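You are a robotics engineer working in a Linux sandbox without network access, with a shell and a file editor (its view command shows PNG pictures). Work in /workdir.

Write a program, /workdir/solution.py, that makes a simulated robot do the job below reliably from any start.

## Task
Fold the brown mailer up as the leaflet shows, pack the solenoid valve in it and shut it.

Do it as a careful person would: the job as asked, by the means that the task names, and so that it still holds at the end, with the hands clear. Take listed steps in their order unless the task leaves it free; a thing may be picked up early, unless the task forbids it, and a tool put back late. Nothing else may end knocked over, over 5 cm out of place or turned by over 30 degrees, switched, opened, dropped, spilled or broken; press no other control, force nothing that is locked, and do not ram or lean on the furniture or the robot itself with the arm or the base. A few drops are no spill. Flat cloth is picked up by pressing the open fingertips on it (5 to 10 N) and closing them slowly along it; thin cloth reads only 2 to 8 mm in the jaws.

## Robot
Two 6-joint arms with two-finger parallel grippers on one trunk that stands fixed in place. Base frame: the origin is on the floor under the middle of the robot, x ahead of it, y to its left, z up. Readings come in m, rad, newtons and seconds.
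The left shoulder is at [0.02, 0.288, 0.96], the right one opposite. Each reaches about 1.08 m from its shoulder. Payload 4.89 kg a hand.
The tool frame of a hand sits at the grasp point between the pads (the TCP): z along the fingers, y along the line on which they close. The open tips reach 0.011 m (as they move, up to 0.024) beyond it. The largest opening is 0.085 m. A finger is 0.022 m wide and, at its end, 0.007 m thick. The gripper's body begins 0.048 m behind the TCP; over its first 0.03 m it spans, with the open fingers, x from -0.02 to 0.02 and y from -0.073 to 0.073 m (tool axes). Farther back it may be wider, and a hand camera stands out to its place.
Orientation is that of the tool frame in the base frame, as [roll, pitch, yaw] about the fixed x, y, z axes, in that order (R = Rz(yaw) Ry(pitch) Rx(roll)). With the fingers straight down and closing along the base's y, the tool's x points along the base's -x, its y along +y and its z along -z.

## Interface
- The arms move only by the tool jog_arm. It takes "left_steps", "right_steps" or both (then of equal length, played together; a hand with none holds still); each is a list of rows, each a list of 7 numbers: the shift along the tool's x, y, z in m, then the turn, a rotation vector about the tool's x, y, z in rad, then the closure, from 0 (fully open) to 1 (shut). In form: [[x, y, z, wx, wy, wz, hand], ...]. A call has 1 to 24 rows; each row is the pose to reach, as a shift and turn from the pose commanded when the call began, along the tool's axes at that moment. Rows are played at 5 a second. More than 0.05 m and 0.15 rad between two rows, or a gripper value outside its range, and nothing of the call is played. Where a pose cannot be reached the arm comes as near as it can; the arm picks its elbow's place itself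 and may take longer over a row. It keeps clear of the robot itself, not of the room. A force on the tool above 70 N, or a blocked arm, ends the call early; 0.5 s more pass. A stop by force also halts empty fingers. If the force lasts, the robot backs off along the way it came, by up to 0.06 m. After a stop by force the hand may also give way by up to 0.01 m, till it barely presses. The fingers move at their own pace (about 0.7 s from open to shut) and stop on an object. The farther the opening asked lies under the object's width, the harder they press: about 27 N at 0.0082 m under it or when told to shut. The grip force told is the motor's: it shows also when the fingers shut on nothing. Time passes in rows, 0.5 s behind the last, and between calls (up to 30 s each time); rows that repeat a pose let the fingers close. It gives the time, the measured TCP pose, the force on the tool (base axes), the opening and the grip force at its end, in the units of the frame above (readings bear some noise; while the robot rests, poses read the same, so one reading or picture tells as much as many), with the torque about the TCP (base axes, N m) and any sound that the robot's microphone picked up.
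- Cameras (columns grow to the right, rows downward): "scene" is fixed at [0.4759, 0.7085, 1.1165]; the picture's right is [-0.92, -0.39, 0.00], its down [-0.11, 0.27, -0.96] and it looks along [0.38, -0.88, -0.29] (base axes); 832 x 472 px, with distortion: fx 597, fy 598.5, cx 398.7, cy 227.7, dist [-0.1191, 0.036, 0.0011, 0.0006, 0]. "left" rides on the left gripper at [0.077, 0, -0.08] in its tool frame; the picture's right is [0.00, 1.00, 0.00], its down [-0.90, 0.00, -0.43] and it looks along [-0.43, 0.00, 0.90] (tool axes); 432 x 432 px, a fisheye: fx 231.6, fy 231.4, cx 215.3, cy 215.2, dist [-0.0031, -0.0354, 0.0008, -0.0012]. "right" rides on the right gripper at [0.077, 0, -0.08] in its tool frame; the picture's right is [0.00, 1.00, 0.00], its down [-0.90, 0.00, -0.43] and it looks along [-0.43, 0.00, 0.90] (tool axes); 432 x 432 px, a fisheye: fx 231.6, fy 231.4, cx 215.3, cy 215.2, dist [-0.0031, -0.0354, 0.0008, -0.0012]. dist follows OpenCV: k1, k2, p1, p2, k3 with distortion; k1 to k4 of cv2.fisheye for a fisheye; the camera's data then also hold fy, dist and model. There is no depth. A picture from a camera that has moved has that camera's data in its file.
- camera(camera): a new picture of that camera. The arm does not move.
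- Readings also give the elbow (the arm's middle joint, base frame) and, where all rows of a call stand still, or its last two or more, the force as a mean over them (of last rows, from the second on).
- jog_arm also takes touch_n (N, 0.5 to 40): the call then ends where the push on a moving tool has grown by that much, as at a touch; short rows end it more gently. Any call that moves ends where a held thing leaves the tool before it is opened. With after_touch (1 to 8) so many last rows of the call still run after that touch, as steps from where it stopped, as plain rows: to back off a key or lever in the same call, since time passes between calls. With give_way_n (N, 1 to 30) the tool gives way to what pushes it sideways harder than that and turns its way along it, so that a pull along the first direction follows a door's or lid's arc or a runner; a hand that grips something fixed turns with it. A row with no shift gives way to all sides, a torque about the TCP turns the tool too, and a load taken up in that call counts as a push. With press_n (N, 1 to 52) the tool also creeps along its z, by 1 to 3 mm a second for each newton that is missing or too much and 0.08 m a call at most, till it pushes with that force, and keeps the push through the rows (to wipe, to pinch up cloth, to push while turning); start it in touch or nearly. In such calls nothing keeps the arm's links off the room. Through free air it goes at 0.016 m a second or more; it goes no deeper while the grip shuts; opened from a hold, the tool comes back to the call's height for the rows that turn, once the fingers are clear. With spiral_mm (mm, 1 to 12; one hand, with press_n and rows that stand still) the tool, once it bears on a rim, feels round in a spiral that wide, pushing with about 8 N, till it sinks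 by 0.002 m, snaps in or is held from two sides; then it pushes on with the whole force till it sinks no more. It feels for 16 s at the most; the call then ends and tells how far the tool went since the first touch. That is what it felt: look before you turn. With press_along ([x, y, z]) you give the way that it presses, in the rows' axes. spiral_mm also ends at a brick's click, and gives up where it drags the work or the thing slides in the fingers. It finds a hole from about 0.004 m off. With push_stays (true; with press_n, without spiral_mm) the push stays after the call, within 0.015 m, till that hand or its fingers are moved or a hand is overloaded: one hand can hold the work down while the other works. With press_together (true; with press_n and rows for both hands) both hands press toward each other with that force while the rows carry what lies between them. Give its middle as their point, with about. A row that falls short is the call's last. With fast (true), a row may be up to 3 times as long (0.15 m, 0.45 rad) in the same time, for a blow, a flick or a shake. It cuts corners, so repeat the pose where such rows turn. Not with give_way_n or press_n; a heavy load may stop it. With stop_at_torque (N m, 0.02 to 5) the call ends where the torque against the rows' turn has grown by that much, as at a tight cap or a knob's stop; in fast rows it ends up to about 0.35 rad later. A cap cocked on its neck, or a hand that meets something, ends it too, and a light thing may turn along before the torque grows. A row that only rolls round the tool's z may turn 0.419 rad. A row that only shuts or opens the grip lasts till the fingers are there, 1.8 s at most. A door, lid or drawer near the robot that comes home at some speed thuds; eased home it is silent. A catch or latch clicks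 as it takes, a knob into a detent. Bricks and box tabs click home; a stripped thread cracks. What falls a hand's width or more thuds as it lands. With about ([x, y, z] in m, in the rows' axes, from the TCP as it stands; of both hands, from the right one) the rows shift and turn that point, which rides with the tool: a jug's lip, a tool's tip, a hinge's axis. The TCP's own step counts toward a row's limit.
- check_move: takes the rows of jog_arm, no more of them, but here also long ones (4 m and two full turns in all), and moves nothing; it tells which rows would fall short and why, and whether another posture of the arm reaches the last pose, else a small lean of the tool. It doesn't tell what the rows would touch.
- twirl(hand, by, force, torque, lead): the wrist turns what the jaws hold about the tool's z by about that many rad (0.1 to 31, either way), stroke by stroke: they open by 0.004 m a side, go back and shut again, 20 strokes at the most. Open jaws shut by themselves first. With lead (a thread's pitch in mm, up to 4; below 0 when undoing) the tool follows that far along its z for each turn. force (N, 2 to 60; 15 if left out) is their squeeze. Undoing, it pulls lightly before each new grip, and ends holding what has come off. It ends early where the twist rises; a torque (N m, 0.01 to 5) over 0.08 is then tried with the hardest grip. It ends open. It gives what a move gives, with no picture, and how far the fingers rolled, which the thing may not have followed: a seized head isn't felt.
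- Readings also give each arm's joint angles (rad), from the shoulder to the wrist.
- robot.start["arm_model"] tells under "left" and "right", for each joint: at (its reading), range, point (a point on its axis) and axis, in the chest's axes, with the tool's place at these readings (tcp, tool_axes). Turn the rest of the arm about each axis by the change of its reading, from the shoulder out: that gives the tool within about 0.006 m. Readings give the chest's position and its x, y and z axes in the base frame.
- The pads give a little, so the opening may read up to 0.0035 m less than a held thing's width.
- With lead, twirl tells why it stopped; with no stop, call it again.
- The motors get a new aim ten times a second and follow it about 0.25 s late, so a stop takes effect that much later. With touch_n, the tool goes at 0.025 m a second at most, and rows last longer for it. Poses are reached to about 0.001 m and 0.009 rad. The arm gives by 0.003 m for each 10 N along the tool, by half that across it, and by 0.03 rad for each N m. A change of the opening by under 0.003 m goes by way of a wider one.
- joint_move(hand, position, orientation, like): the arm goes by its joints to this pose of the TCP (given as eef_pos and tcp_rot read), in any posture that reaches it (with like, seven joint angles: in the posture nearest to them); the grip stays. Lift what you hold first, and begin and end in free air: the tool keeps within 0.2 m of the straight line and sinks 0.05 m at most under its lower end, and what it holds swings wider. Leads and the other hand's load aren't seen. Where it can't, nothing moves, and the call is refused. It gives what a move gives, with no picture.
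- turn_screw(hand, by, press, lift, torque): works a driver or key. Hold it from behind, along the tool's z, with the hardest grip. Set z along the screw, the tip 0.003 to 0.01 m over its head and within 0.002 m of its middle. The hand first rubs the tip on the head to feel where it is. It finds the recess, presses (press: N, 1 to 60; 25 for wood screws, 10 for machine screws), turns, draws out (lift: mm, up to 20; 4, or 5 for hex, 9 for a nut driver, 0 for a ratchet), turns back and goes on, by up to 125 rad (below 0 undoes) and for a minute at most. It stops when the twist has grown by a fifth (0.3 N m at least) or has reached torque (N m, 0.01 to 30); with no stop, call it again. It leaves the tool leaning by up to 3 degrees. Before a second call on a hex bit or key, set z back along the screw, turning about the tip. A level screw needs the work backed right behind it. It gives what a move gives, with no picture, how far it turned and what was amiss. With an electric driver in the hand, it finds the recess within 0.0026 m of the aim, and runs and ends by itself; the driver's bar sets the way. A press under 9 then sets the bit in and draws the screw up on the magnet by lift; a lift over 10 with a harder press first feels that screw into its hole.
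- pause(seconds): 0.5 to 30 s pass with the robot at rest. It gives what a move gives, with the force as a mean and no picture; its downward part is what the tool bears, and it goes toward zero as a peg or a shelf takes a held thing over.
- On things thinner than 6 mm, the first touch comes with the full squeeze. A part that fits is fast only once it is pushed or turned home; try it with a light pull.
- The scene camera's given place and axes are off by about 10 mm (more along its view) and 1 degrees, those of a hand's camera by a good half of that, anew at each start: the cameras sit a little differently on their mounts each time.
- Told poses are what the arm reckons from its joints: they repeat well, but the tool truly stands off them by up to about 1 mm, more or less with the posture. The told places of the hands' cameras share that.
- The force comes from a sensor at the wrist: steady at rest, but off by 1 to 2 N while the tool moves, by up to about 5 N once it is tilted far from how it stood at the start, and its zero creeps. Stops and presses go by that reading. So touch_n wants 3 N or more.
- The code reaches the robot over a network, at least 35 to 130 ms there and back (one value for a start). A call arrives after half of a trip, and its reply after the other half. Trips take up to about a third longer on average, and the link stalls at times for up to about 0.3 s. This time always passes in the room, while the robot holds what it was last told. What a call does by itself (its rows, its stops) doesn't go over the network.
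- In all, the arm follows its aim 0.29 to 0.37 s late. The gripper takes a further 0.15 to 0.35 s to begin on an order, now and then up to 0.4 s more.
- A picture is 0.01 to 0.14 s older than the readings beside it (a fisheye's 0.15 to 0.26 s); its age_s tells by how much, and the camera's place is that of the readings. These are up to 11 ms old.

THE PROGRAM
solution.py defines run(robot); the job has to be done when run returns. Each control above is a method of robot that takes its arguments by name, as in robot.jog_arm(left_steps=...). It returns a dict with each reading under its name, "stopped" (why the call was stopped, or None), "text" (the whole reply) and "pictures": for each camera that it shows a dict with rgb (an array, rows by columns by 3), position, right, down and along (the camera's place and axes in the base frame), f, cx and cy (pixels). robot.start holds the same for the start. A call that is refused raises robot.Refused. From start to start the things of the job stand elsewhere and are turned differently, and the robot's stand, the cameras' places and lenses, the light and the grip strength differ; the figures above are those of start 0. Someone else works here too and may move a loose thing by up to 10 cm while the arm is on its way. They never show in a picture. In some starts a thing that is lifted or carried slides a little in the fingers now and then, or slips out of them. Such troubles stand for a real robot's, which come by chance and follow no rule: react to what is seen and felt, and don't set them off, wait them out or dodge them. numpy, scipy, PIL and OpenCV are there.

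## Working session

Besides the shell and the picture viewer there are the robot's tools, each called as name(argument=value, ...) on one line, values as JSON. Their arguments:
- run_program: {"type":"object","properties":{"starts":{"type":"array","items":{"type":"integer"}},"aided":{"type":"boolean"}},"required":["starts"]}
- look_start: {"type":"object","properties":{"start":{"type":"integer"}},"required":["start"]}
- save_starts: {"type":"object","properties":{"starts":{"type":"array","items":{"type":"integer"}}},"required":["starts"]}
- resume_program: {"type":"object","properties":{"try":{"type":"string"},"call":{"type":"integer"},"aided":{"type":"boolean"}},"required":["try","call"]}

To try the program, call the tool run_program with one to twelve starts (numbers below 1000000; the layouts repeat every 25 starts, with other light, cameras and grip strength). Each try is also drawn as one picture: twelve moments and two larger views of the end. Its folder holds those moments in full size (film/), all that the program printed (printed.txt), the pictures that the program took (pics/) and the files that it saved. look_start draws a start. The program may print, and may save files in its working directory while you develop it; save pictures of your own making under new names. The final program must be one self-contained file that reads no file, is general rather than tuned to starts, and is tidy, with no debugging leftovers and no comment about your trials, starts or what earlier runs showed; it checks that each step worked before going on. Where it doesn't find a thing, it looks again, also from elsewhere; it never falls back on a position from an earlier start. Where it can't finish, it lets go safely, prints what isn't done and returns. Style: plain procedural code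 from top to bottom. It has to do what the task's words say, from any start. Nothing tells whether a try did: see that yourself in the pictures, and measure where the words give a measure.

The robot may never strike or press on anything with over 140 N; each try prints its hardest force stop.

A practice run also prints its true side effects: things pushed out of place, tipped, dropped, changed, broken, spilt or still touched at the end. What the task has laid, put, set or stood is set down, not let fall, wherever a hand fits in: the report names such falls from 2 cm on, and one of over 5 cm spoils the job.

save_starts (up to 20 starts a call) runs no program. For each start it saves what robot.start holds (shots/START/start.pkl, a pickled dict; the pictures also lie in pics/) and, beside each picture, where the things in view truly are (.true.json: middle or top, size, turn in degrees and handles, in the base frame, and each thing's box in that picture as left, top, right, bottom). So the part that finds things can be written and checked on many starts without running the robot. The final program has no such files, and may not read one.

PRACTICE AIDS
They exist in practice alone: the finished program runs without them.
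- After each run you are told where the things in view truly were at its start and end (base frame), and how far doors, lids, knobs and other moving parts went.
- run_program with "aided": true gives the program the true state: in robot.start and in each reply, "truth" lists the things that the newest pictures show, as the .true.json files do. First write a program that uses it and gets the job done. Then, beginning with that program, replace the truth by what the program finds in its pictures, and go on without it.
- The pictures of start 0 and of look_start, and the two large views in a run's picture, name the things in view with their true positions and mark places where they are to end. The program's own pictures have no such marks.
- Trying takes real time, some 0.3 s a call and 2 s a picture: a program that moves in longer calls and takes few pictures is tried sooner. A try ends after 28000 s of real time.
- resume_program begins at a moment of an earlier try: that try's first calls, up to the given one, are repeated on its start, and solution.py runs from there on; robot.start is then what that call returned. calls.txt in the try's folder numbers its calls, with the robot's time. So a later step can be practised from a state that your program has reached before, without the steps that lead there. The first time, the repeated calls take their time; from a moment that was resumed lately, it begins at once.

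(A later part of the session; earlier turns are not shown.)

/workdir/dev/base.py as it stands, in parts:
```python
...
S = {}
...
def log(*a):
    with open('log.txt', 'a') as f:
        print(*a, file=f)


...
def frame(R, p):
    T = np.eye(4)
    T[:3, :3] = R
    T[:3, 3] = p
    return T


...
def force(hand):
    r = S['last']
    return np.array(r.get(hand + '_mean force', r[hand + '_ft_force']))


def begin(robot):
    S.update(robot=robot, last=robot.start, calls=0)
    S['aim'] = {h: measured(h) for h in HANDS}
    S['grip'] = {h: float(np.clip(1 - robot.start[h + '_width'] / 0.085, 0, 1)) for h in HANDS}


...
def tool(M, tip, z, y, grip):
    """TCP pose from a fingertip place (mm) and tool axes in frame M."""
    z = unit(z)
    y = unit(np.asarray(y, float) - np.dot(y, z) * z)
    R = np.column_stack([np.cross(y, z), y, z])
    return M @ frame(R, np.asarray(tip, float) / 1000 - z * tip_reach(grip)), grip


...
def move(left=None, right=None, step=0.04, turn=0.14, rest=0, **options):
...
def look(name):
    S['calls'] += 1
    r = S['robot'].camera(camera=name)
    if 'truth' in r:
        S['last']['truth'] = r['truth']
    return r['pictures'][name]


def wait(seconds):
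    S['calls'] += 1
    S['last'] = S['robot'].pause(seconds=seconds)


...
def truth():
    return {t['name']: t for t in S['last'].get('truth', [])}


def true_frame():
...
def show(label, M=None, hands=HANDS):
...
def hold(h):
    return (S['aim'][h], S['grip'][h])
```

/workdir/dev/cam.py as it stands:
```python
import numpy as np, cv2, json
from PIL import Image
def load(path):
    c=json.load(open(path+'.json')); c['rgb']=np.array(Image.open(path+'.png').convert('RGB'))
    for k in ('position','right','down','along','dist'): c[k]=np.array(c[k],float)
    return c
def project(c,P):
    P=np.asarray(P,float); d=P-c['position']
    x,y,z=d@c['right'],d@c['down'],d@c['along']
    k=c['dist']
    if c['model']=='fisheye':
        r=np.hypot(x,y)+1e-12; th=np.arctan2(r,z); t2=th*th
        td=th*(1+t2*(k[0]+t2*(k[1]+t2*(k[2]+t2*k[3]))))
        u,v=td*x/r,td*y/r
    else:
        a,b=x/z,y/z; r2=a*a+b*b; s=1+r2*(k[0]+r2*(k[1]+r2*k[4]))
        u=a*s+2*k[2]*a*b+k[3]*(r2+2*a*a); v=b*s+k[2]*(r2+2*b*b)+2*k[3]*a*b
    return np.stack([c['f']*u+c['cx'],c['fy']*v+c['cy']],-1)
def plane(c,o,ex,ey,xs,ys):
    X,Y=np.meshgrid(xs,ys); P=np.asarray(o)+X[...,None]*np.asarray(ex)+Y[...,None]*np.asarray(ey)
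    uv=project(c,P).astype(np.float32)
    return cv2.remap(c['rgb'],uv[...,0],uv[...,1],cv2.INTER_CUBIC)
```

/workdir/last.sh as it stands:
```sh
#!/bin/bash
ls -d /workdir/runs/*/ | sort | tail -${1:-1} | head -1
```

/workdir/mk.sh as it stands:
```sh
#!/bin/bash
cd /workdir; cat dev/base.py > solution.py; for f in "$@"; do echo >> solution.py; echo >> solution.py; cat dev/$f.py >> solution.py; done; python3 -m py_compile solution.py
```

```bash
cd /workdir; cat > dev/e1.py <<'E'
def run(robot):
    begin(robot)
    look('scene')
    M = true_frame()
    D = [0, 0, -1]
    move(right=tool(M, [50, 0, 30], [-0.4, 0, -1], [0, -1, 0], 1))
    move(right=[tool(M, [130, 0, 30], [-0.5, 0, -1], [0, -1, 0], 1), tool(M, [130, 0, 9], [-0.5, 0, -1], [0, -1, 0], 1)])
    move(right=hold('right'), rest=8, press_n=25, push_stays=True, press_along=list(S['aim']['right'][:3, :3].T @ D))
    Y = [-1, 0, 0]
    X0 = -35
    move(left=[tool(M, [-230, 0, 40], D, Y, 1), tool(M, [X0, -125, 40], D, Y, 1), tool(M, [X0, -125, 0], D, Y, 1)], rest=2)
    show('ready', M)
    move(left=tool(M, [X0, -110, 0], D, Y, 1), step=0.002, touch_n=4)
    show('touch', M)
    T = np.linalg.inv(M) @ S['aim']['left']
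    r = -T[1, 3] * 1000 - 11 - 54 - 2
    log('r', r)
    def at(a):
        if a <= 90:
            return tool(M, [X0, -54 - 11 - r * np.cos(np.radians(a)) - 3 * np.sin(np.radians(a)), r * np.sin(np.radians(a)) * (1 - 0.2 * (a / 90) ** 2)], D, Y, 1)
        q = 43
        return tool(M, [X0, -54 - 11 - q * np.cos(np.radians(a)) - 1.5 * np.sin(np.radians(a)), 1.5 + q * np.sin(np.radians(a)) - 1.5 * np.cos(np.radians(a))], D, Y, 1)
    move(left=at(0), rest=3); show('preload', M, ['left'])
    cur = 0
    for a in (20, 40, 60, 90, 110, 130, 150):
        move(left=[at(b) for b in range(cur + 5, a + 1, 5)], rest=3); show('at %d' % a, M, ['left'])
        cur = a
        if a >= 60:
            back = max(40, a - 60)
            move(left=[at(b) for b in range(a - 5, back - 1, -5)], rest=3); show('  back %d' % back, M, ['left'])
            cur = back
    for k in range(3):
        wait(5); show('wait', M, [])
    look('scene')
E
./mk.sh e1
```

```text
(no output)
```

resume_program(try="005_start7", call=11, aided=true)

```text
start 7: the program ran to its end; ended at 94 s after 23 calls; force stops 0; side effects: mailer right side is still touched; picture: runs/007_start7/film.png
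truly, at the start (base frame, m): brown mailer middle [0.755, -0.081, 0.741], turned -88.0 degrees; solenoid valve middle [0.885, -0.391, 0.753], turned -27.0 degrees; brown mailer inside top [0.759, -0.081, 0.743], turned -88.0 degrees; brown mailer left front ear middle [0.67, 0.029, 0.741], turned to -0.0 degrees (shut 90.0, open 0.0); brown mailer left wall top middle [0.748, 0.071, 0.741], turned to 0.0 degrees (shut 90.0, open 0.0); brown mailer left inner wall middle [0.747, 0.101, 0.741], turned to 0.0 degrees (shut 90.0, open 0.0); brown mailer left outer wall middle [0.75, 0.04, 0.741], turned to -0.0 degrees (shut 90.0, open 0.0); brown mailer front wall middle [0.674, -0.084, 0.741], turned to 0.0 degrees (shut 90.0, open 0.0); brown mailer right front ear middle [0.68, -0.198, 0.741], turned to -0.0 degrees (shut 90.0, open 0.0); brown mailer right inner wall middle [0.763, -0.263, 0.741], turned to 0.0 degrees (shut 90.0, open 0.0); brown mailer right wall top middle [0.761, -0.232, 0.741], turned to 0.0 degrees (shut 90.0, open 0.0); brown mailer left back ear middle [0.83, 0.036, 0.741], turned to 0.0 degrees (shut 90.0, open 0.0); brown mailer right outer wall middle [0.76, -0.202, 0.741], turned to -0.0 degrees (shut 90.0, open 0.0); brown mailer back wall middle [0.836, -0.077, 0.741], turned to -0.0 degrees (shut 90.0, open 0.0); brown mailer left lid wing middle [0.913, 0.028, 0.741], turned to 0.0 degrees (shut 90.0, open 0.0)
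truly, at the end (base frame, m): brown mailer middle [0.788, -0.081, 0.741], turned -90.0 degrees; solenoid valve middle [0.885, -0.391, 0.753], turned -27.0 degrees; brown mailer inside top [0.792, -0.081, 0.743], turned -90.0 degrees; brown mailer right wall top middle [0.787, -0.232, 0.741], turned to 1.8 degrees (shut 90.0, open 0.0); brown mailer right outer wall middle [0.788, -0.202, 0.741], turned to -0.1 degrees (shut 90.0, open 0.0); brown mailer right inner wall middle [0.787, -0.263, 0.742], turned to -0.0 degrees (shut 90.0, open 0.0); brown mailer front wall middle [0.707, -0.08, 0.742], turned to 0.4 degrees (shut 90.0, open 0.0); brown mailer right back ear middle [0.868, -0.195, 0.742], turned to 0.3 degrees (shut 90.0, open 0.0); brown mailer right front ear middle [0.707, -0.194, 0.742], turned to 0.3 degrees (shut 90.0, open 0.0); brown mailer left front ear middle [0.709, 0.033, 0.742], turned to -0.0 degrees (shut 90.0, open 0.0); brown mailer left outer wall middle [0.789, 0.04, 0.742], turned to 0.2 degrees (shut 90.0, open 0.0); brown mailer left wall top middle [0.789, 0.071, 0.742], turned to -0.1 degrees (shut 90.0, open 0.0); brown mailer back wall middle [0.87, -0.081, 0.741], turned to -0.0 degrees (shut 90.0, open 0.0); brown mailer right lid wing middle [0.95, -0.183, 0.742], turned to 1.0 degrees (shut 90.0, open 0.0); brown mailer left inner wall middle [0.789, 0.102, 0.742], turned to -0.2 degrees (shut 90.0, open 0.0); brown mailer left back ear middle [0.869, 0.032, 0.742], turned to 0.0 degrees (shut 90.0, open 0.0)
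truly, parts that move: brown mailer left front ear turns from 90 (shut) to 0 (open) degrees: -0 at the start, -0 to -0 on the way, -0 at the end; brown mailer left wall top turns from 90 (shut) to 0 (open) degrees: 0 at the start, -0.1 to 0 on the way, -0.1 at the end; brown mailer left inner wall turns from 90 (shut) to 0 (open) degrees: 0 at the start, -0.2 to 0 on the way, -0.2 at the end; brown mailer left outer wall turns from 90 (shut) to 0 (open) degrees: -0 at the start, -0 to 0.3 on the way, 0.2 at the end; brown mailer front wall turns from 90 (shut) to 0 (open) degrees: 0 at the start, 0 to 3.8 on the way, 0.4 at the end; brown mailer right front ear turns from 90 (shut) to 0 (open) degrees: -0 at the start, -0 to 5 on the way, 0.3 at the end; brown mailer right inner wall turns from 90 (shut) to 0 (open) degrees: 0 at the start, 0 to 0 on the way, -0 at the end; brown mailer right wall top turns from 90 (shut) to 0 (open) degrees: 0 at the start, 0 to 1.8 on the way, 1.8 at the end
```

```bash
cd $(/workdir/last.sh); pwd; cat log.txt
```

```text
/workdir/runs/007_start7
[5 35s] ready: box [0.779, -0.08, 0.741] y-87 t0 Rt=1 | l tip [-34.2, -124.3, 0.6] F [-0.0, 0.4, 0.8] w0.0 | r tip [129.3, 0.1, 6.8] F [-1.6, -6.4, 25.8] w0.0
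   ! 6 ["stopped in row 5 (left hand): the force on the tool changed by as much as was asked; the commanded pose now lies on the row's line, as far along as th"]
[6 37s] touch: box [0.781, -0.081, 0.741] y-88 t0 Rt=1 | l tip [-34.7, -119.2, 0.5] F [0.3, 0.3, 0.5] w0.0 | r tip [129.7, 1.2, 6.8] F [-1.5, -2.7, 25.0] w0.0
r 52.3127082563461
[7 38s] preload: box [0.781, -0.081, 0.741] y-88 t0 Rt=1 | l tip [-34.5, -117.6, -0.4] F [0.8, -2.1, 0.9] w0.0
[8 40s] at 20: box [0.783, -0.081, 0.751] y-88 t6 F=4 B=1 RFe=5 RBe=5 Ro=6 Rt=1 Rw=3 | l tip [-34.5, -115.7, 17.0] F [-0.6, -3.6, -0.3] w0.0
[9 42s] at 40: box [0.788, -0.08, 0.741] y-90 t0 Rt=2 Rw=1 | l tip [-35.0, -107.3, 32.2] F [-0.2, -1.1, -0.5] w0.0
[10 44s] at 60: box [0.788, -0.08, 0.741] y-90 t0 Rt=2 Rw=1 | l tip [-34.8, -93.4, 41.3] F [-0.0, 0.1, 0.0] w0.0
[11 46s]   back 40: box [0.788, -0.08, 0.741] y-90 t0 Rt=2 Rw=1 | l tip [-34.9, -106.4, 32.4] F [-0.2, 0.6, 0.7] w0.0
[12 50s] at 90: box [0.788, -0.081, 0.741] y-90 t0 Rt=2 Rw=1 | l tip [-34.6, -68.1, 41.3] F [-0.2, -0.5, 0.7] w0.0
[13 53s]   back 40: box [0.788, -0.081, 0.741] y-90 t0 Rt=2 Rw=1 | l tip [-34.5, -106.6, 32.3] F [-0.1, 0.2, 0.8] w0.0
[14 57s] at 110: box [0.788, -0.081, 0.741] y-90 t0 Rt=2 Rw=1 | l tip [-35.0, -51.4, 42.2] F [0.4, -0.4, 0.2] w0.0
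[15 61s]   back 50: box [0.788, -0.081, 0.741] y-90 t0 Rt=2 Rw=1 | l tip [-34.9, -100.8, 37.9] F [-0.1, 0.4, 0.5] w0.0
[16 65s] at 130: box [0.788, -0.081, 0.741] y-90 t0 Rt=2 Rw=1 | l tip [-35.1, -38.3, 35.1] F [0.0, -0.3, 0.4] w0.0
[17 69s]   back 70: box [0.788, -0.081, 0.741] y-90 t0 Rt=2 Rw=1 | l tip [-34.5, -85.3, 42.9] F [0.0, 0.2, 0.5] w0.0
[18 74s] at 150: box [0.788, -0.081, 0.741] y-90 t0 Rt=2 Rw=1 | l tip [-34.5, -28.4, 23.9] F [-0.1, -0.2, 0.5] w0.0
[19 77s]   back 90: box [0.788, -0.081, 0.741] y-90 t0 Rt=2 Rw=1 | l tip [-34.9, -67.5, 42.0] F [-0.4, -0.0, 0.3] w0.0
[20 83s] wait: box [0.788, -0.081, 0.741] y-90 t0 Rt=2 Rw=1
[21 88s] wait: box [0.788, -0.081, 0.741] y-90 t0 Rt=2 Rw=1
[22 94s] wait: box [0.788, -0.081, 0.741] y-90 t0 Rt=2 Rw=1
```

```bash
cd /workdir; python3 - <<'E'
s=open('dev/e1.py').read()
s=s.replace("""[tool(M, [130, 0, 30], [-0.5, 0, -1], [0, -1, 0], 1), tool(M, [130, 0, 9], [-0.5, 0, -1], [0, -1, 0], 1)]""","""[tool(M, [20, 15, 30], [-0.8, 0, -1], [0, -1, 0], 1), tool(M, [20, 15, 12], [-0.8, 0, -1], [0, -1, 0], 1)]""").replace("X0 = -35","X0 = -50")
open('dev/e1.py','w').write(s)
E
./mk.sh e1
```

```text
(no output)
```

resume_program(try="005_start7", call=11, aided=true)

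```text
start 7: the program ran to its end; ended at 94 s after 23 calls; force stops 0; side effects: mailer is still touched; picture: runs/008_start7/film.png
truly, at the start (base frame, m): brown mailer middle [0.755, -0.081, 0.741], turned -88.0 degrees; solenoid valve middle [0.885, -0.391, 0.753], turned -27.0 degrees; brown mailer inside top [0.759, -0.081, 0.743], turned -88.0 degrees; brown mailer left front ear middle [0.67, 0.029, 0.741], turned to -0.0 degrees (shut 90.0, open 0.0); brown mailer left wall top middle [0.748, 0.071, 0.741], turned to 0.0 degrees (shut 90.0, open 0.0); brown mailer left inner wall middle [0.747, 0.101, 0.741], turned to 0.0 degrees (shut 90.0, open 0.0); brown mailer left outer wall middle [0.75, 0.04, 0.741], turned to -0.0 degrees (shut 90.0, open 0.0); brown mailer front wall middle [0.674, -0.084, 0.741], turned to 0.0 degrees (shut 90.0, open 0.0); brown mailer right front ear middle [0.68, -0.198, 0.741], turned to -0.0 degrees (shut 90.0, open 0.0); brown mailer right inner wall middle [0.763, -0.263, 0.741], turned to 0.0 degrees (shut 90.0, open 0.0); brown mailer right wall top middle [0.761, -0.232, 0.741], turned to 0.0 degrees (shut 90.0, open 0.0); brown mailer left back ear middle [0.83, 0.036, 0.741], turned to 0.0 degrees (shut 90.0, open 0.0); brown mailer right outer wall middle [0.76, -0.202, 0.741], turned to -0.0 degrees (shut 90.0, open 0.0); brown mailer back wall middle [0.836, -0.077, 0.741], turned to -0.0 degrees (shut 90.0, open 0.0); brown mailer left lid wing middle [0.913, 0.028, 0.741], turned to 0.0 degrees (shut 90.0, open 0.0)
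truly, at the end (base frame, m): brown mailer middle [0.781, -0.08, 0.741], turned -87.0 degrees; solenoid valve middle [0.885, -0.391, 0.753], turned -27.0 degrees; brown mailer inside top [0.785, -0.079, 0.743], turned -87.0 degrees; brown mailer back wall middle [0.862, -0.076, 0.741], turned to 0.0 degrees (shut 90.0, open 0.0); brown mailer front wall middle [0.699, -0.083, 0.742], turned to 0.7 degrees (shut 90.0, open 0.0); brown mailer right outer wall middle [0.786, -0.2, 0.742], turned to 0.4 degrees (shut 90.0, open 0.0); brown mailer left front ear middle [0.695, 0.03, 0.742], turned to 0.0 degrees (shut 90.0, open 0.0); brown mailer right back ear middle [0.866, -0.189, 0.742], turned to 0.0 degrees (shut 90.0, open 0.0); brown mailer left outer wall middle [0.775, 0.041, 0.742], turned to 0.0 degrees (shut 90.0, open 0.0); brown mailer right wall top middle [0.787, -0.231, 0.742], turned to -0.0 degrees (shut 90.0, open 0.0); brown mailer right front ear middle [0.706, -0.197, 0.742], turned to 0.0 degrees (shut 90.0, open 0.0); brown mailer left wall top middle [0.774, 0.072, 0.742], turned to -0.0 degrees (shut 90.0, open 0.0); brown mailer right inner wall middle [0.789, -0.261, 0.742], turned to -0.0 degrees (shut 90.0, open 0.0); brown mailer lid middle [0.942, -0.072, 0.742], turned to -0.0 degrees (shut 90.0, open 0.0); brown mailer left inner wall middle [0.772, 0.102, 0.742], turned to -0.0 degrees (shut 90.0, open 0.0); brown mailer right lid wing middle [0.947, -0.174, 0.742], turned to 0.0 degrees (shut 90.0, open 0.0)
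truly, parts that move: brown mailer left front ear turns from 90 (shut) to 0 (open) degrees: -0 at the start, -0 to -0 on the way, 0 at the end; brown mailer left wall top turns from 90 (shut) to 0 (open) degrees: 0 at the start, 0 to 0 on the way, -0 at the end; brown mailer left inner wall turns from 90 (shut) to 0 (open) degrees: 0 at the start, 0 to 0 on the way, -0 at the end; brown mailer left outer wall turns from 90 (shut) to 0 (open) degrees: -0 at the start, -0 to 0.1 on the way, 0 at the end; brown mailer front wall turns from 90 (shut) to 0 (open) degrees: 0 at the start, 0 to 0.7 on the way, 0.7 at the end; brown mailer right front ear turns from 90 (shut) to 0 (open) degrees: -0 at the start, -0 to -0 on the way, 0 at the end; brown mailer right inner wall turns from 90 (shut) to 0 (open) degrees: 0 at the start, 0 to 0 on the way, -0 at the end; brown mailer right wall top turns from 90 (shut) to 0 (open) degrees: 0 at the start, 0 to 0 on the way, -0 at the end
```

```bash
cd $(/workdir/last.sh); pwd; cat log.txt
```

```text
/workdir/runs/008_start7
[5 35s] ready: box [0.779, -0.08, 0.741] y-87 t0  | l tip [-49.1, -124.3, 0.4] F [0.1, 0.5, 0.6] w0.0 | r tip [20.0, 15.5, 9.3] F [0.1, -6.1, 25.2] w0.0
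   ! 6 ["stopped in row 5 (left hand): the force on the tool changed by as much as was asked; the commanded pose now lies on the row's line, as far along as th"]
[6 36s] touch: box [0.78, -0.08, 0.741] y-87 t0  | l tip [-49.3, -119.8, 0.4] F [-0.8, -0.5, 0.1] w0.0 | r tip [20.0, 15.8, 9.3] F [-0.7, -5.1, 24.5] w0.0
r 52.78575813973147
[7 38s] preload: box [0.78, -0.08, 0.741] y-87 t0  | l tip [-49.4, -119.4, 0.1] F [0.6, -3.7, 1.9] w0.0
[8 40s] at 20: box [0.78, -0.08, 0.741] y-88 t0 F=1 | l tip [-50.0, -115.7, 17.5] F [-0.4, -0.2, -0.1] w0.0
[9 42s] at 40: box [0.78, -0.08, 0.741] y-87 t0 F=1 | l tip [-49.7, -107.5, 32.7] F [-0.3, -0.1, -0.1] w0.0
[10 44s] at 60: box [0.78, -0.08, 0.741] y-87 t0 F=1 | l tip [-50.3, -94.0, 42.0] F [-0.0, 0.0, -0.1] w0.0
[11 46s]   back 40: box [0.78, -0.08, 0.741] y-87 t0 F=1 | l tip [-49.7, -107.3, 32.2] F [-0.4, 0.3, 0.5] w0.0
[12 50s] at 90: box [0.78, -0.08, 0.741] y-87 t0 F=1 | l tip [-49.9, -68.1, 42.0] F [0.0, -0.6, 0.5] w0.0
[13 53s]   back 40: box [0.78, -0.08, 0.741] y-87 t0 F=1 | l tip [-49.8, -107.2, 32.7] F [-0.0, -0.1, 0.6] w0.0
[14 57s] at 110: box [0.78, -0.08, 0.741] y-87 t0 F=1 | l tip [-50.0, -51.9, 42.3] F [0.1, -0.1, 0.2] w0.0
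[15 61s]   back 50: box [0.78, -0.08, 0.741] y-87 t0 F=1 | l tip [-49.9, -101.3, 38.0] F [-0.1, 0.2, 0.9] w0.0
[16 65s] at 130: box [0.78, -0.08, 0.741] y-87 t0 F=1 | l tip [-49.7, -38.2, 35.6] F [0.0, -0.5, 0.5] w0.0
[17 69s]   back 70: box [0.78, -0.08, 0.741] y-87 t0 F=1 | l tip [-49.6, -85.5, 43.8] F [-0.2, 0.3, 0.2] w0.0
[18 73s] at 150: box [0.78, -0.08, 0.741] y-87 t0 F=1 | l tip [-49.5, -28.3, 24.2] F [-0.4, -0.1, 0.4] w0.0
[19 77s]   back 90: box [0.78, -0.08, 0.741] y-87 t0 F=1 | l tip [-50.3, -67.9, 41.9] F [-0.2, 0.2, 0.3] w0.0
[20 82s] wait: box [0.78, -0.08, 0.741] y-87 t0 F=1
[21 88s] wait: box [0.78, -0.08, 0.741] y-87 t0 F=1
[22 94s] wait: box [0.781, -0.08, 0.741] y-87 t0 F=1
```

```bash
cd /workdir; cat > dev/e1.py <<'E'
def ang(n):
    return truth()['brown mailer ' + n]['now']

def run(robot):
    begin(robot)
    look('scene')
    M = true_frame()
    D = [0, 0, -1]
    Y = [-1, 0, 0]
    X0 = -50
    for pre in (4, 6, 8):
        move(left=[tool(M, [X0, -125, 20], D, Y, 1), tool(M, [X0, -125, -0.7], D, Y, 1)], rest=2)
        move(left=tool(M, [X0, -110, -0.7], D, Y, 1), step=0.002, touch_n=4)
        show('touch', M)
        T = np.linalg.inv(M) @ S['aim']['left']
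        r = -T[1, 3] * 1000 - 11 - 54 - pre
        def at(a):
            if a <= 90:
                return tool(M, [X0, -54 - 11 - r * np.cos(np.radians(a)) - 3 * np.sin(np.radians(a)) ** 2, -0.7 + r * np.sin(np.radians(a)) * (1 - 0.1 * (a / 90) ** 2)], D, Y, 1)
            q = 43
            return tool(M, [X0, -54 - 11 - q * np.cos(np.radians(a)) - 1.5 * np.sin(np.radians(a)), 1.5 + q * np.sin(np.radians(a)) - 1.5 * np.cos(np.radians(a))], D, Y, 1)
        move(left=at(0), rest=3); show('preload', M)
        for a in (2, 5, 10, 15, 20):
            move(left=at(a), rest=3, step=0.002); show('at %d' % a, M, ['left'])
            if a >= 10 and ang('front wall') < 3: break
        else:
            break
    cur = 20
    for a in (30, 40, 60, 90, 110, 130, 150):
        move(left=[at(b) for b in range(cur + 5, a + 1, 5)], rest=3); show('at %d' % a, M, ['left'])
        cur = a
        if ang('front wall') < 3: return
        if a >= 60:
            back = max(40, a - 70)
            move(left=[at(b) for b in range(a - 5, back - 1, -5)], rest=3); show('  back %d' % back, M, ['left'])
            cur = back
    for k in range(3):
        wait(5); show('wait', M, [])
    look('scene')
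E
./mk.sh e1
```

```text
(no output)
```

resume_program(try="008_start7", call=16, aided=true)

```text
start 7: the program ran to its end; ended at 71 s after 23 calls; force stops 0; side effects: mailer is still touched; picture: runs/009_start7/film.png
truly, at the start (base frame, m): brown mailer middle [0.755, -0.081, 0.741], turned -88.0 degrees; solenoid valve middle [0.885, -0.391, 0.753], turned -27.0 degrees; brown mailer inside top [0.759, -0.081, 0.743], turned -88.0 degrees; brown mailer left front ear middle [0.67, 0.029, 0.741], turned to -0.0 degrees (shut 90.0, open 0.0); brown mailer left wall top middle [0.748, 0.071, 0.741], turned to 0.0 degrees (shut 90.0, open 0.0); brown mailer left inner wall middle [0.747, 0.101, 0.741], turned to 0.0 degrees (shut 90.0, open 0.0); brown mailer left outer wall middle [0.75, 0.04, 0.741], turned to -0.0 degrees (shut 90.0, open 0.0); brown mailer front wall middle [0.674, -0.084, 0.741], turned to 0.0 degrees (shut 90.0, open 0.0); brown mailer right front ear middle [0.68, -0.198, 0.741], turned to -0.0 degrees (shut 90.0, open 0.0); brown mailer right inner wall middle [0.763, -0.263, 0.741], turned to 0.0 degrees (shut 90.0, open 0.0); brown mailer right wall top middle [0.761, -0.232, 0.741], turned to 0.0 degrees (shut 90.0, open 0.0); brown mailer left back ear middle [0.83, 0.036, 0.741], turned to 0.0 degrees (shut 90.0, open 0.0); brown mailer right outer wall middle [0.76, -0.202, 0.741], turned to -0.0 degrees (shut 90.0, open 0.0); brown mailer back wall middle [0.836, -0.077, 0.741], turned to -0.0 degrees (shut 90.0, open 0.0); brown mailer left lid wing middle [0.913, 0.028, 0.741], turned to 0.0 degrees (shut 90.0, open 0.0)
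truly, at the end (base frame, m): brown mailer middle [0.786, -0.08, 0.741], turned -90.0 degrees; solenoid valve middle [0.885, -0.391, 0.753], turned -27.0 degrees; brown mailer inside top [0.79, -0.08, 0.743], turned -90.0 degrees; brown mailer front wall middle [0.704, -0.08, 0.742], turned to 0.0 degrees (shut 90.0, open 0.0); brown mailer back wall middle [0.867, -0.08, 0.742], turned to 0.1 degrees (shut 90.0, open 0.0); brown mailer left front ear middle [0.705, 0.033, 0.742], turned to 0.0 degrees (shut 90.0, open 0.0); brown mailer right outer wall middle [0.786, -0.201, 0.742], turned to 1.0 degrees (shut 90.0, open 0.0); brown mailer right back ear middle [0.866, -0.193, 0.742], turned to 0.0 degrees (shut 90.0, open 0.0); brown mailer right wall top middle [0.786, -0.232, 0.742], turned to -0.0 degrees (shut 90.0, open 0.0); brown mailer right front ear middle [0.706, -0.194, 0.742], turned to 0.0 degrees (shut 90.0, open 0.0); brown mailer left outer wall middle [0.785, 0.041, 0.742], turned to 0.2 degrees (shut 90.0, open 0.0); brown mailer right inner wall middle [0.786, -0.262, 0.743], turned to -0.0 degrees (shut 90.0, open 0.0); brown mailer lid middle [0.947, -0.08, 0.742], turned to -0.1 degrees (shut 90.0, open 0.0); brown mailer left wall top middle [0.785, 0.072, 0.742], turned to -0.0 degrees (shut 90.0, open 0.0); brown mailer right lid wing middle [0.948, -0.181, 0.742], turned to 0.0 degrees (shut 90.0, open 0.0); brown mailer left back ear middle [0.866, 0.034, 0.742], turned to 0.2 degrees (shut 90.0, open 0.0)
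truly, parts that move: brown mailer left front ear turns from 90 (shut) to 0 (open) degrees: -0 at the start, -0 to -0 on the way, 0 at the end; brown mailer left wall top turns from 90 (shut) to 0 (open) degrees: 0 at the start, 0 to 0 on the way, -0 at the end; brown mailer left inner wall turns from 90 (shut) to 0 (open) degrees: 0 at the start, 0 to 0 on the way, -0 at the end; brown mailer left outer wall turns from 90 (shut) to 0 (open) degrees: -0 at the start, -0 to 0.2 on the way, 0.2 at the end; brown mailer front wall turns from 90 (shut) to 0 (open) degrees: 0 at the start, 0 to 12.5 on the way, 0 at the end; brown mailer right front ear turns from 90 (shut) to 0 (open) degrees: -0 at the start, -0 to -0 on the way, 0 at the end; brown mailer right inner wall turns from 90 (shut) to 0 (open) degrees: 0 at the start, 0 to 0 on the way, -0 at the end; brown mailer right wall top turns from 90 (shut) to 0 (open) degrees: 0 at the start, 0 to 0 on the way, -0 at the end
```

```bash
cd $(/workdir/last.sh); pwd; cat log.txt; head -20 ../008_start7/calls.txt | tr '\n' ';'
```

```text
/workdir/runs/009_start7
   ! 3 ["stopped in row 5 (left hand): the force on the tool changed by as much as was asked; the commanded pose now lies on the row's line, as far along as th"]
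[3 39s] touch: box [0.781, -0.08, 0.741] y-88 t0  | l tip [-49.5, -119.6, -0.8] F [-0.1, 0.3, 1.1] w0.0 | r tip [20.6, 16.4, 9.1] F [1.8, -4.8, 24.4] w0.0
[4 40s] preload: box [0.781, -0.08, 0.741] y-88 t0  | l tip [-50.6, -117.2, -1.0] F [0.1, -6.1, 2.2] w0.0 | r tip [20.6, 17.1, 9.1] F [1.4, -3.2, 24.0] w0.0
[5 42s] at 2: box [0.781, -0.08, 0.741] y-88 t0  | l tip [-50.4, -117.5, -0.4] F [-1.6, -5.6, -0.2] w0.0
[6 44s] at 5: box [0.781, -0.08, 0.741] y-88 t0 F=3 | l tip [-50.5, -117.1, 1.6] F [-2.0, -5.2, -1.3] w0.0
[7 45s] at 10: box [0.781, -0.08, 0.741] y-88 t0 F=5 | l tip [-50.3, -116.6, 5.8] F [-0.7, -3.5, -1.3] w0.0
[8 47s] at 15: box [0.782, -0.08, 0.741] y-88 t0  | l tip [-50.3, -114.5, 11.8] F [-0.4, 0.4, 0.0] w0.0
   ! 10 ["stopped in row 4 (left hand): the force on the tool changed by as much as was asked; the commanded pose now lies on the row's line, as far along as th"]
[10 50s] touch: box [0.782, -0.08, 0.741] y-88 t0  | l tip [-50.5, -121.9, -1.0] F [-0.4, 0.7, 1.8] w0.0 | r tip [20.6, 17.3, 9.1] F [1.0, -2.1, 23.6] w0.0
[11 52s] preload: box [0.782, -0.08, 0.741] y-88 t0  | l tip [-49.9, -117.1, -0.8] F [-0.5, -3.1, 1.3] w0.0 | r tip [20.5, 17.3, 9.1] F [1.3, -1.5, 23.6] w0.0
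[12 53s] at 2: box [0.782, -0.08, 0.741] y-88 t0 F=2 | l tip [-49.9, -117.0, 0.2] F [0.4, -2.7, -0.6] w0.0
[13 55s] at 5: box [0.782, -0.08, 0.741] y-88 t0 F=3 | l tip [-49.9, -116.9, 3.3] F [-0.6, -3.0, -0.7] w0.0
[14 56s] at 10: box [0.782, -0.08, 0.741] y-88 t0 F=1 | l tip [-49.3, -116.1, 7.9] F [0.1, -0.2, 0.1] w0.0
   ! 16 ["stopped in row 7 (left hand): the force on the tool changed by as much as was asked; the commanded pose now lies on the row's line, as far along as th"]
[16 60s] touch: box [0.782, -0.08, 0.741] y-88 t0 F=1 | l tip [-50.0, -117.1, -1.0] F [0.2, -0.1, 1.7] w0.0 | r tip [20.6, 17.4, 9.2] F [0.3, -1.6, 25.8] w0.0
[17 62s] preload: box [0.784, -0.08, 0.741] y-89 t0 Ro=1 | l tip [-50.7, -113.8, -0.8] F [-3.5, -12.1, 3.7] w0.0 | r tip [21.3, 18.9, 9.0] F [1.7, 3.3, 24.1] w0.0
[18 63s] at 2: box [0.784, -0.08, 0.741] y-89 t0 Ro=1 | l tip [-50.9, -113.3, -0.8] F [-3.2, -11.6, 1.4] w0.0
[19 65s] at 5: box [0.785, -0.08, 0.741] y-89 t0 F=2 Ro=1 | l tip [-51.4, -112.8, 0.7] F [-2.9, -9.6, -0.6] w0.0
[20 66s] at 10: box [0.785, -0.08, 0.741] y-89 t0 F=6 Ro=1 | l tip [-51.4, -112.4, 4.8] F [-3.0, -8.8, -1.1] w0.0
[21 68s] at 15: box [0.785, -0.08, 0.741] y-89 t0 F=9 Ro=1 | l tip [-51.0, -111.8, 7.8] F [-3.9, -9.7, -1.7] w0.0
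[22 70s] at 20: box [0.785, -0.08, 0.741] y-90 t0 F=12 Ro=1 | l tip [-51.3, -110.4, 11.6] F [-3.0, -9.8, -2.0] w0.0
[23 71s] at 30: box [0.786, -0.08, 0.741] y-90 t0 Ro=1 | l tip [-49.7, -103.4, 20.7] F [0.0, 0.2, 0.2] w0.0
1 4.1 s jog_arm;2 6.6 s jog_arm;3 8.2 s pause;4 10.4 s jog_arm;5 13.3 s jog_arm;6 16.2 s jog_arm;7 17.1 s jog_arm;8 20.8 s jog_arm;9 21.6 s jog_arm;10 24.1 s jog_arm;11 27.2 s jog_arm;12 27.3 s camera;13 28.2 s jog_arm;14 29.7 s jog_arm;15 32.2 s jog_arm;16 34.9 s jog_arm;17 36.4 s jog_arm;18 37.9 s jog_arm;19 40.0 s jog_arm;20 42.0 s jog_arm;
```

```bash
cd /workdir
python3 - <<'E'
import sys; sys.path.insert(0,'dev')
from cam import *
W=Image.new('RGB',(5*300,5*225))
for i in range(25):
    ys=np.arange(0.8,-0.8,-1.6/300); xs=np.arange(1.45,0.25,-1.2/225)
    c=load(f'shots/{i}/pics/000_scene')
    im=plane(c,[0,0,0.742],[0,1,0],[1,0,0],ys,xs).copy()
    X,Y=np.meshgrid(ys,xs); P=np.stack([Y,X,0*X+.742],-1); d=P-c['position']
    im[(d@c['along'])/np.linalg.norm(d,axis=-1)<0.75]=0
    for x in (0.6,0.8,1.0):
        r=int((1.45-x)/1.2*225); im[r,::4]=(255,255,0)
    im[::4,150]=(255,255,0)
    cv2.putText(im,str(i),(3,15),0,0.5,(255,255,255))
    W.paste(Image.fromarray(im),((i%5)*300,(i//5)*225))
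W.save('tmp/a.png')
E
```

```text
(no output)
```

View /workdir/tmp/a.png

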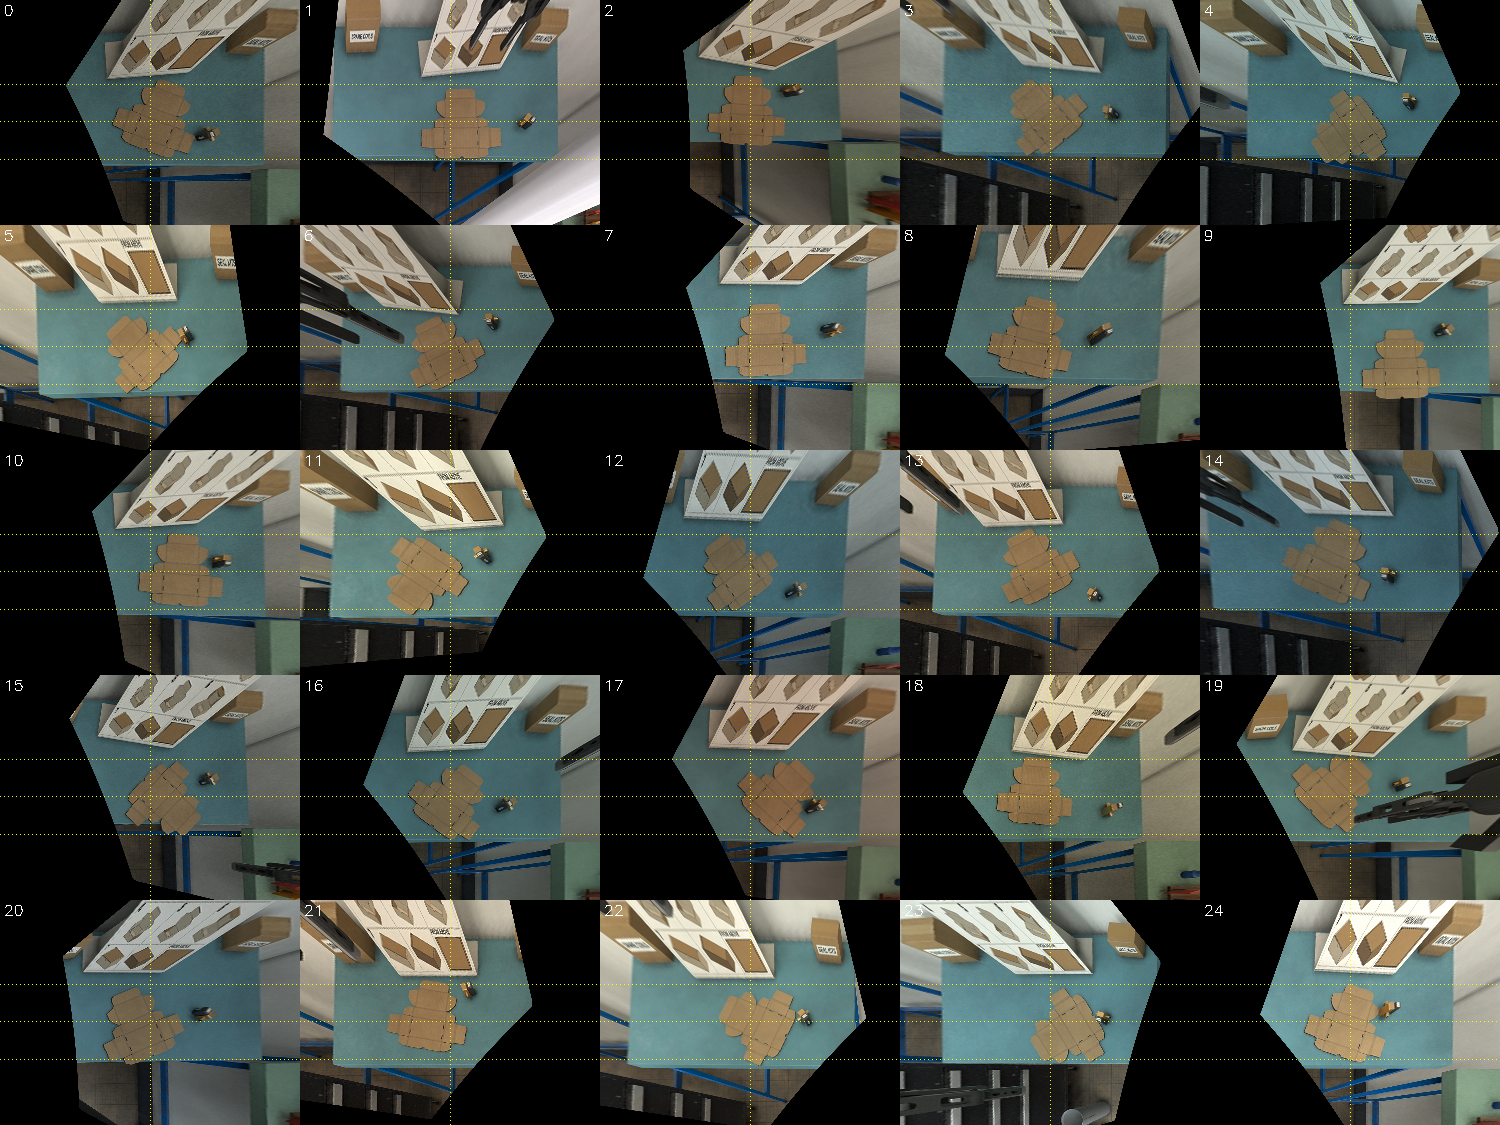

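```bash
cd /workdir; cat > dev/e1.py <<'E'
def ang(n):
    return truth()['brown mailer ' + n]['now']

def run(robot):
    begin(robot)
    M = true_frame()
    D = [0, 0, -1]
    move(right=[tool(M, [0, 30, 150], D, [-1, 0, 0], 0), tool(M, [0, 30, 6], D, [-1, 0, 0], 0)], rest=2)
    move(right=hold('right'), rest=6, press_n=6)
    move(right=(frame(np.eye(3), [-0.06, 0.05, 0]) @ S['aim']['right'], 0), step=0.01, rest=2, press_n=6); show('slid', M, ['right'])
    M = true_frame()
    move(right=(frame(np.eye(3), [0, 0, 0.03]) @ S['aim']['right'], 0))
    move(right=[tool(M, [20, 20, 40], [-0.6, 0, -1], [0, -1, 0], 1), tool(M, [20, 20, 10], [-0.6, 0, -1], [0, -1, 0], 1)])
    move(right=hold('right'), rest=8, press_n=20, push_stays=True, press_along=list(S['aim']['right'][:3, :3].T @ D))
    look('scene')
    M = true_frame()
    Y = [-1, 0, 0]
    X0 = -30
    t = np.radians(50)
    Z = np.array([0, np.sin(t), -np.cos(t)])
    up = np.array([0, np.cos(t), np.sin(t)])
    def at(a):
        b = np.radians(a)
        q = 44
        p = np.array([X0, -54 - q * np.cos(b) - 1.5 * np.sin(b), 1.5 + q * np.sin(b) - 1.5 * np.cos(b)])
        n = np.array([0, np.sin(b), np.cos(b)])
        return tool(M, p - 11 * up * (1 if n @ up > 0 else -1), Z, Y, 1) if a < 130 else tool(M, p + 11 * up * min(1, (a - 140) / 10), Z, Y, 1)
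    move(left=[tool(M, [X0, -150, 100], Z, Y, 1), tool(M, [X0, -150, -15], Z, Y, 1), at(-6)], rest=2)
    show('ready', M)
    look('scene')
    cur = -5
    for a in (10, 20, 30, 45, 60, 90, 110, 130, 150):
        move(left=[at(b) for b in range(cur + 5, a + 1, 5)], rest=3); show('at %d' % a, M, ['left'])
        cur = a
        if ang('front wall') < 3: return
        if a >= 30:
            back = max(0, a - 75)
            move(left=[at(b) for b in range(a - 5, back - 1, -5)], rest=3); show('  back %d' % back, M, ['left'])
            cur = back
    for k in range(3):
        wait(5); show('wait', M, [])
    look('scene')
E
./mk.sh e1
```

```text
(no output)
```

run_program(starts=[7], aided=true)

```text
start 7: the program ran to its end; ended at 94 s after 29 calls; force stops 1, the hardest at 70 N; side effects: mailer is still touched; picture: runs/010_start7/film.png
truly, at the start (base frame, m): brown mailer middle [0.755, -0.081, 0.741], turned -88.0 degrees; solenoid valve middle [0.885, -0.391, 0.753], turned -27.0 degrees; brown mailer inside top [0.759, -0.081, 0.743], turned -88.0 degrees; brown mailer left front ear middle [0.67, 0.029, 0.741], turned to -0.0 degrees (shut 90.0, open 0.0); brown mailer left wall top middle [0.748, 0.071, 0.741], turned to 0.0 degrees (shut 90.0, open 0.0); brown mailer left inner wall middle [0.747, 0.101, 0.741], turned to 0.0 degrees (shut 90.0, open 0.0); brown mailer left outer wall middle [0.75, 0.04, 0.741], turned to -0.0 degrees (shut 90.0, open 0.0); brown mailer front wall middle [0.674, -0.084, 0.741], turned to 0.0 degrees (shut 90.0, open 0.0); brown mailer right front ear middle [0.68, -0.198, 0.741], turned to -0.0 degrees (shut 90.0, open 0.0); brown mailer right inner wall middle [0.763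, -0.263, 0.741], turned to 0.0 degrees (shut 90.0, open 0.0); brown mailer right wall top middle [0.761, -0.232, 0.741], turned to 0.0 degrees (shut 90.0, open 0.0); brown mailer left back ear middle [0.83, 0.036, 0.741], turned to 0.0 degrees (shut 90.0, open 0.0); brown mailer right outer wall middle [0.76, -0.202, 0.741], turned to -0.0 degrees (shut 90.0, open 0.0); brown mailer back wall middle [0.836, -0.077, 0.741], turned to -0.0 degrees (shut 90.0, open 0.0); brown mailer left lid wing middle [0.913, 0.028, 0.741], turned to 0.0 degrees (shut 90.0, open 0.0)
truly, at the end (base frame, m): brown mailer middle [0.732, -0.05, 0.741], turned -95.0 degrees; solenoid valve middle [0.885, -0.391, 0.753], turned -27.0 degrees; brown mailer inside top [0.736, -0.05, 0.743], turned -95.0 degrees; brown mailer front wall middle [0.669, -0.045, 0.767], turned to 70.2 degrees (shut 90.0, open 0.0); brown mailer back wall middle [0.813, -0.057, 0.742], turned to 0.0 degrees (shut 90.0, open 0.0); brown mailer right outer wall middle [0.722, -0.17, 0.742], turned to 0.2 degrees (shut 90.0, open 0.0); brown mailer right front ear middle [0.659, -0.158, 0.766], turned to -1.2 degrees (shut 90.0, open 0.0); brown mailer right back ear middle [0.802, -0.17, 0.742], turned to 0.1 degrees (shut 90.0, open 0.0); brown mailer left front ear middle [0.678, 0.068, 0.766], turned to -1.2 degrees (shut 90.0, open 0.0); brown mailer right wall top middle [0.719, -0.201, 0.742], turned to -0.1 degrees (shut 90.0, open 0.0); brown mailer right inner wall middle [0.717, -0.231, 0.742], turned to -0.1 degrees (shut 90.0, open 0.0); brown mailer left outer wall middle [0.742, 0.071, 0.742], turned to 0.1 degrees (shut 90.0, open 0.0); brown mailer lid middle [0.893, -0.063, 0.742], turned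 to -0.0 degrees (shut 90.0, open 0.0); brown mailer left back ear middle [0.821, 0.057, 0.742], turned to 0.3 degrees (shut 90.0, open 0.0); brown mailer right lid wing middle [0.885, -0.165, 0.742], turned to 0.1 degrees (shut 90.0, open 0.0); brown mailer left wall top middle [0.744, 0.102, 0.742], turned to -0.0 degrees (shut 90.0, open 0.0)
truly, parts that move: brown mailer left front ear turns from 90 (shut) to 0 (open) degrees: -0 at the start, -1.2 to 0.2 on the way, -1.2 at the end; brown mailer left wall top turns from 90 (shut) to 0 (open) degrees: 0 at the start, 0 to 0 on the way, -0 at the end; brown mailer left inner wall turns from 90 (shut) to 0 (open) degrees: 0 at the start, 0 to 0 on the way, 0 at the end; brown mailer left outer wall turns from 90 (shut) to 0 (open) degrees: -0 at the start, -0 to 0.3 on the way, 0.1 at the end; brown mailer front wall turns from 90 (shut) to 0 (open) degrees: 0 at the start, 0 to 129.1 on the way, 70.2 at the end; brown mailer right front ear turns from 90 (shut) to 0 (open) degrees: -0 at the start, -1.2 to -0 on the way, -1.2 at the end; brown mailer right inner wall turns from 90 (shut) to 0 (open) degrees: 0 at the start, -0.1 to 0 on the way, -0.1 at the end; brown mailer right wall top turns from 90 (shut) to 0 (open) degrees: 0 at the start, -0.1 to 0 on the way, -0.1 at the end
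```

```bash
cd $(/workdir/last.sh); pwd; cat log.txt
```

```text
/workdir/runs/010_start7
[3 9s] slid: box [0.715, -0.052, 0.741] y-89 t0  | r tip [-51.6, -27.3, 2.9] F [1.7, 2.0, 6.4] w85.6
[8 19s] ready: box [0.715, -0.052, 0.741] y-89 t0 F=4 | l tip [-30.1, -105.7, -13.3] F [0.2, -0.7, 1.1] w0.0 | r tip [20.0, 19.8, 7.9] F [0.8, -3.3, 19.2] w0.0
[10 21s] at 10: box [0.716, -0.052, 0.742] y-90 t0 F=15 | l tip [-30.6, -105.0, -1.2] F [0.1, -0.1, -3.3] w0.0
[11 23s] at 20: box [0.716, -0.052, 0.742] y-90 t1 F=20 B=1 | l tip [-30.3, -103.4, 5.3] F [-1.4, -1.1, -3.1] w0.0
[12 24s] at 30: box [0.716, -0.052, 0.743] y-90 t1 F=28 B=1 | l tip [-30.1, -100.5, 13.3] F [-1.8, -0.6, -3.2] w0.0
[13 27s]   back 0: box [0.716, -0.052, 0.741] y-90 t0 F=11 | l tip [-30.3, -106.0, -8.3] F [-0.0, 0.8, 1.0] w0.0
[14 30s] at 45: box [0.716, -0.052, 0.742] y-90 t0 F=43 | l tip [-30.4, -94.0, 22.8] F [-0.9, -1.1, -3.8] w0.0
[15 33s]   back 0: box [0.716, -0.052, 0.741] y-90 t0 F=19 | l tip [-30.0, -105.7, -8.4] F [0.4, 1.0, 1.4] w0.0
[16 37s] at 60: box [0.717, -0.052, 0.741] y-90 t0 F=57 | l tip [-30.7, -85.5, 29.8] F [-1.2, -3.3, -1.5] w0.0
[17 40s]   back 0: box [0.717, -0.052, 0.741] y-90 t0 F=27 | l tip [-29.9, -105.8, -8.5] F [0.3, 1.1, 1.3] w0.0
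[18 45s] at 90: box [0.717, -0.052, 0.741] y-90 t0 F=85 | l tip [-30.1, -63.9, 38.0] F [-0.7, -3.0, 2.0] w0.0
[19 50s]   back 15: box [0.717, -0.052, 0.741] y-90 t0 F=43 | l tip [-30.4, -104.5, 3.4] F [-0.1, 0.9, 1.8] w0.0
[20 55s] at 110: box [0.717, -0.052, 0.741] y-90 t0 F=104 | l tip [-29.7, -48.9, 37.0] F [0.6, -2.5, 3.0] w0.0
[21 59s]   back 35: box [0.717, -0.052, 0.741] y-90 t0 F=53 | l tip [-30.1, -98.5, 17.0] F [-0.2, 1.5, 1.4] w0.0
[22 64s] at 130: box [0.717, -0.052, 0.741] y-90 t0 F=125 | l tip [-29.6, -34.6, 29.5] F [0.1, -1.4, 4.4] w0.0
[23 68s]   back 55: box [0.717, -0.052, 0.741] y-90 t0 F=64 | l tip [-30.1, -87.8, 28.6] F [-0.1, 1.4, 1.5] w0.0
   ! 24 ['stops so far: 1, the hardest at 70 N', 'stopped in row 20 (right hand): the force on the tool passed its limit at 70 N (the readings are from after the stop); the commanded pose is now the m']
[24 73s] at 150: box [0.724, -0.05, 0.741] y-93 t0 F=129 LFe=-1 RFe=-1 Ro=1 | l tip [-30.1, -18.8, 34.0] F [0.8, 0.2, 4.0] w0.0
   ! 25 ['stops so far: 1, the hardest at 70 N']
[25 77s]   back 75: box [0.732, -0.05, 0.741] y-95 t0 F=70 LFe=-1 RFe=-1 | l tip [-29.8, -73.8, 33.9] F [-0.2, 1.1, 1.5] w0.0
[26 83s] wait: box [0.732, -0.05, 0.741] y-95 t0 F=70 LFe=-1 RFe=-1
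[27 88s] wait: box [0.732, -0.05, 0.741] y-95 t0 F=70 LFe=-1 RFe=-1
[28 94s] wait: box [0.732, -0.05, 0.741] y-95 t0 F=70 LFe=-1 RFe=-1
```

```bash
cd /workdir
cat > dev/e1.py <<'E'
def ang(n):
    return truth()['brown mailer ' + n]['now']

def run(robot):
    begin(robot)
    look('scene')
    M = true_frame()
    D = [0, 0, -1]
    move(right=[tool(M, [20, 20, 30], [-0.6, 0, -1], [0, -1, 0], 1), tool(M, [30, 42, 30], [-0.9, 0, -1], [0, -1, 0], 1), tool(M, [30, 42, 12], [-0.9, 0, -1], [0, -1, 0], 1)])
    move(right=hold('right'), rest=8, press_n=20, push_stays=True, press_along=list(S['aim']['right'][:3, :3].T @ D))
    Y = [-1, 0, 0]
    X0 = -30
    t = np.radians(50)
    Z = np.array([0, np.sin(t), -np.cos(t)])
    up = np.array([0, np.cos(t), np.sin(t)])
    def at(a):
        b = np.radians(a)
        q = 44 if a < 60 else 44 - (a - 60) / 120 * 6
        p = np.array([X0, -54 - q * np.cos(b) - 1.5 * np.sin(b), 1.5 + q * np.sin(b) - 1.5 * np.cos(b)])
        return tool(M, p - 11 * up * np.clip((140 - a) / 15, -1, 1), Z, Y, 1)
    cur = 0
    for a, h in ((140, 0), (140, 15), (160, 0), (170, 0), (180, 0), (186, 0), (186, 15)):
        move(left=[at(b) for b in list(range(cur + 10, a, 10)) + [a]], rest=3); show('at %d' % a, M, ['left'])
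        if h:
            wait(h); show('held', M, ['left'])
        back = 50
        move(left=[at(b) for b in range(a - 10, back - 1, -10)], rest=3); show('  back %d' % back, M, ['left'])
        cur = back
    for k in range(2):
        wait(10); show('wait', M, [])
    look('scene')
E
./mk.sh e1
```

```text
(no output)
```

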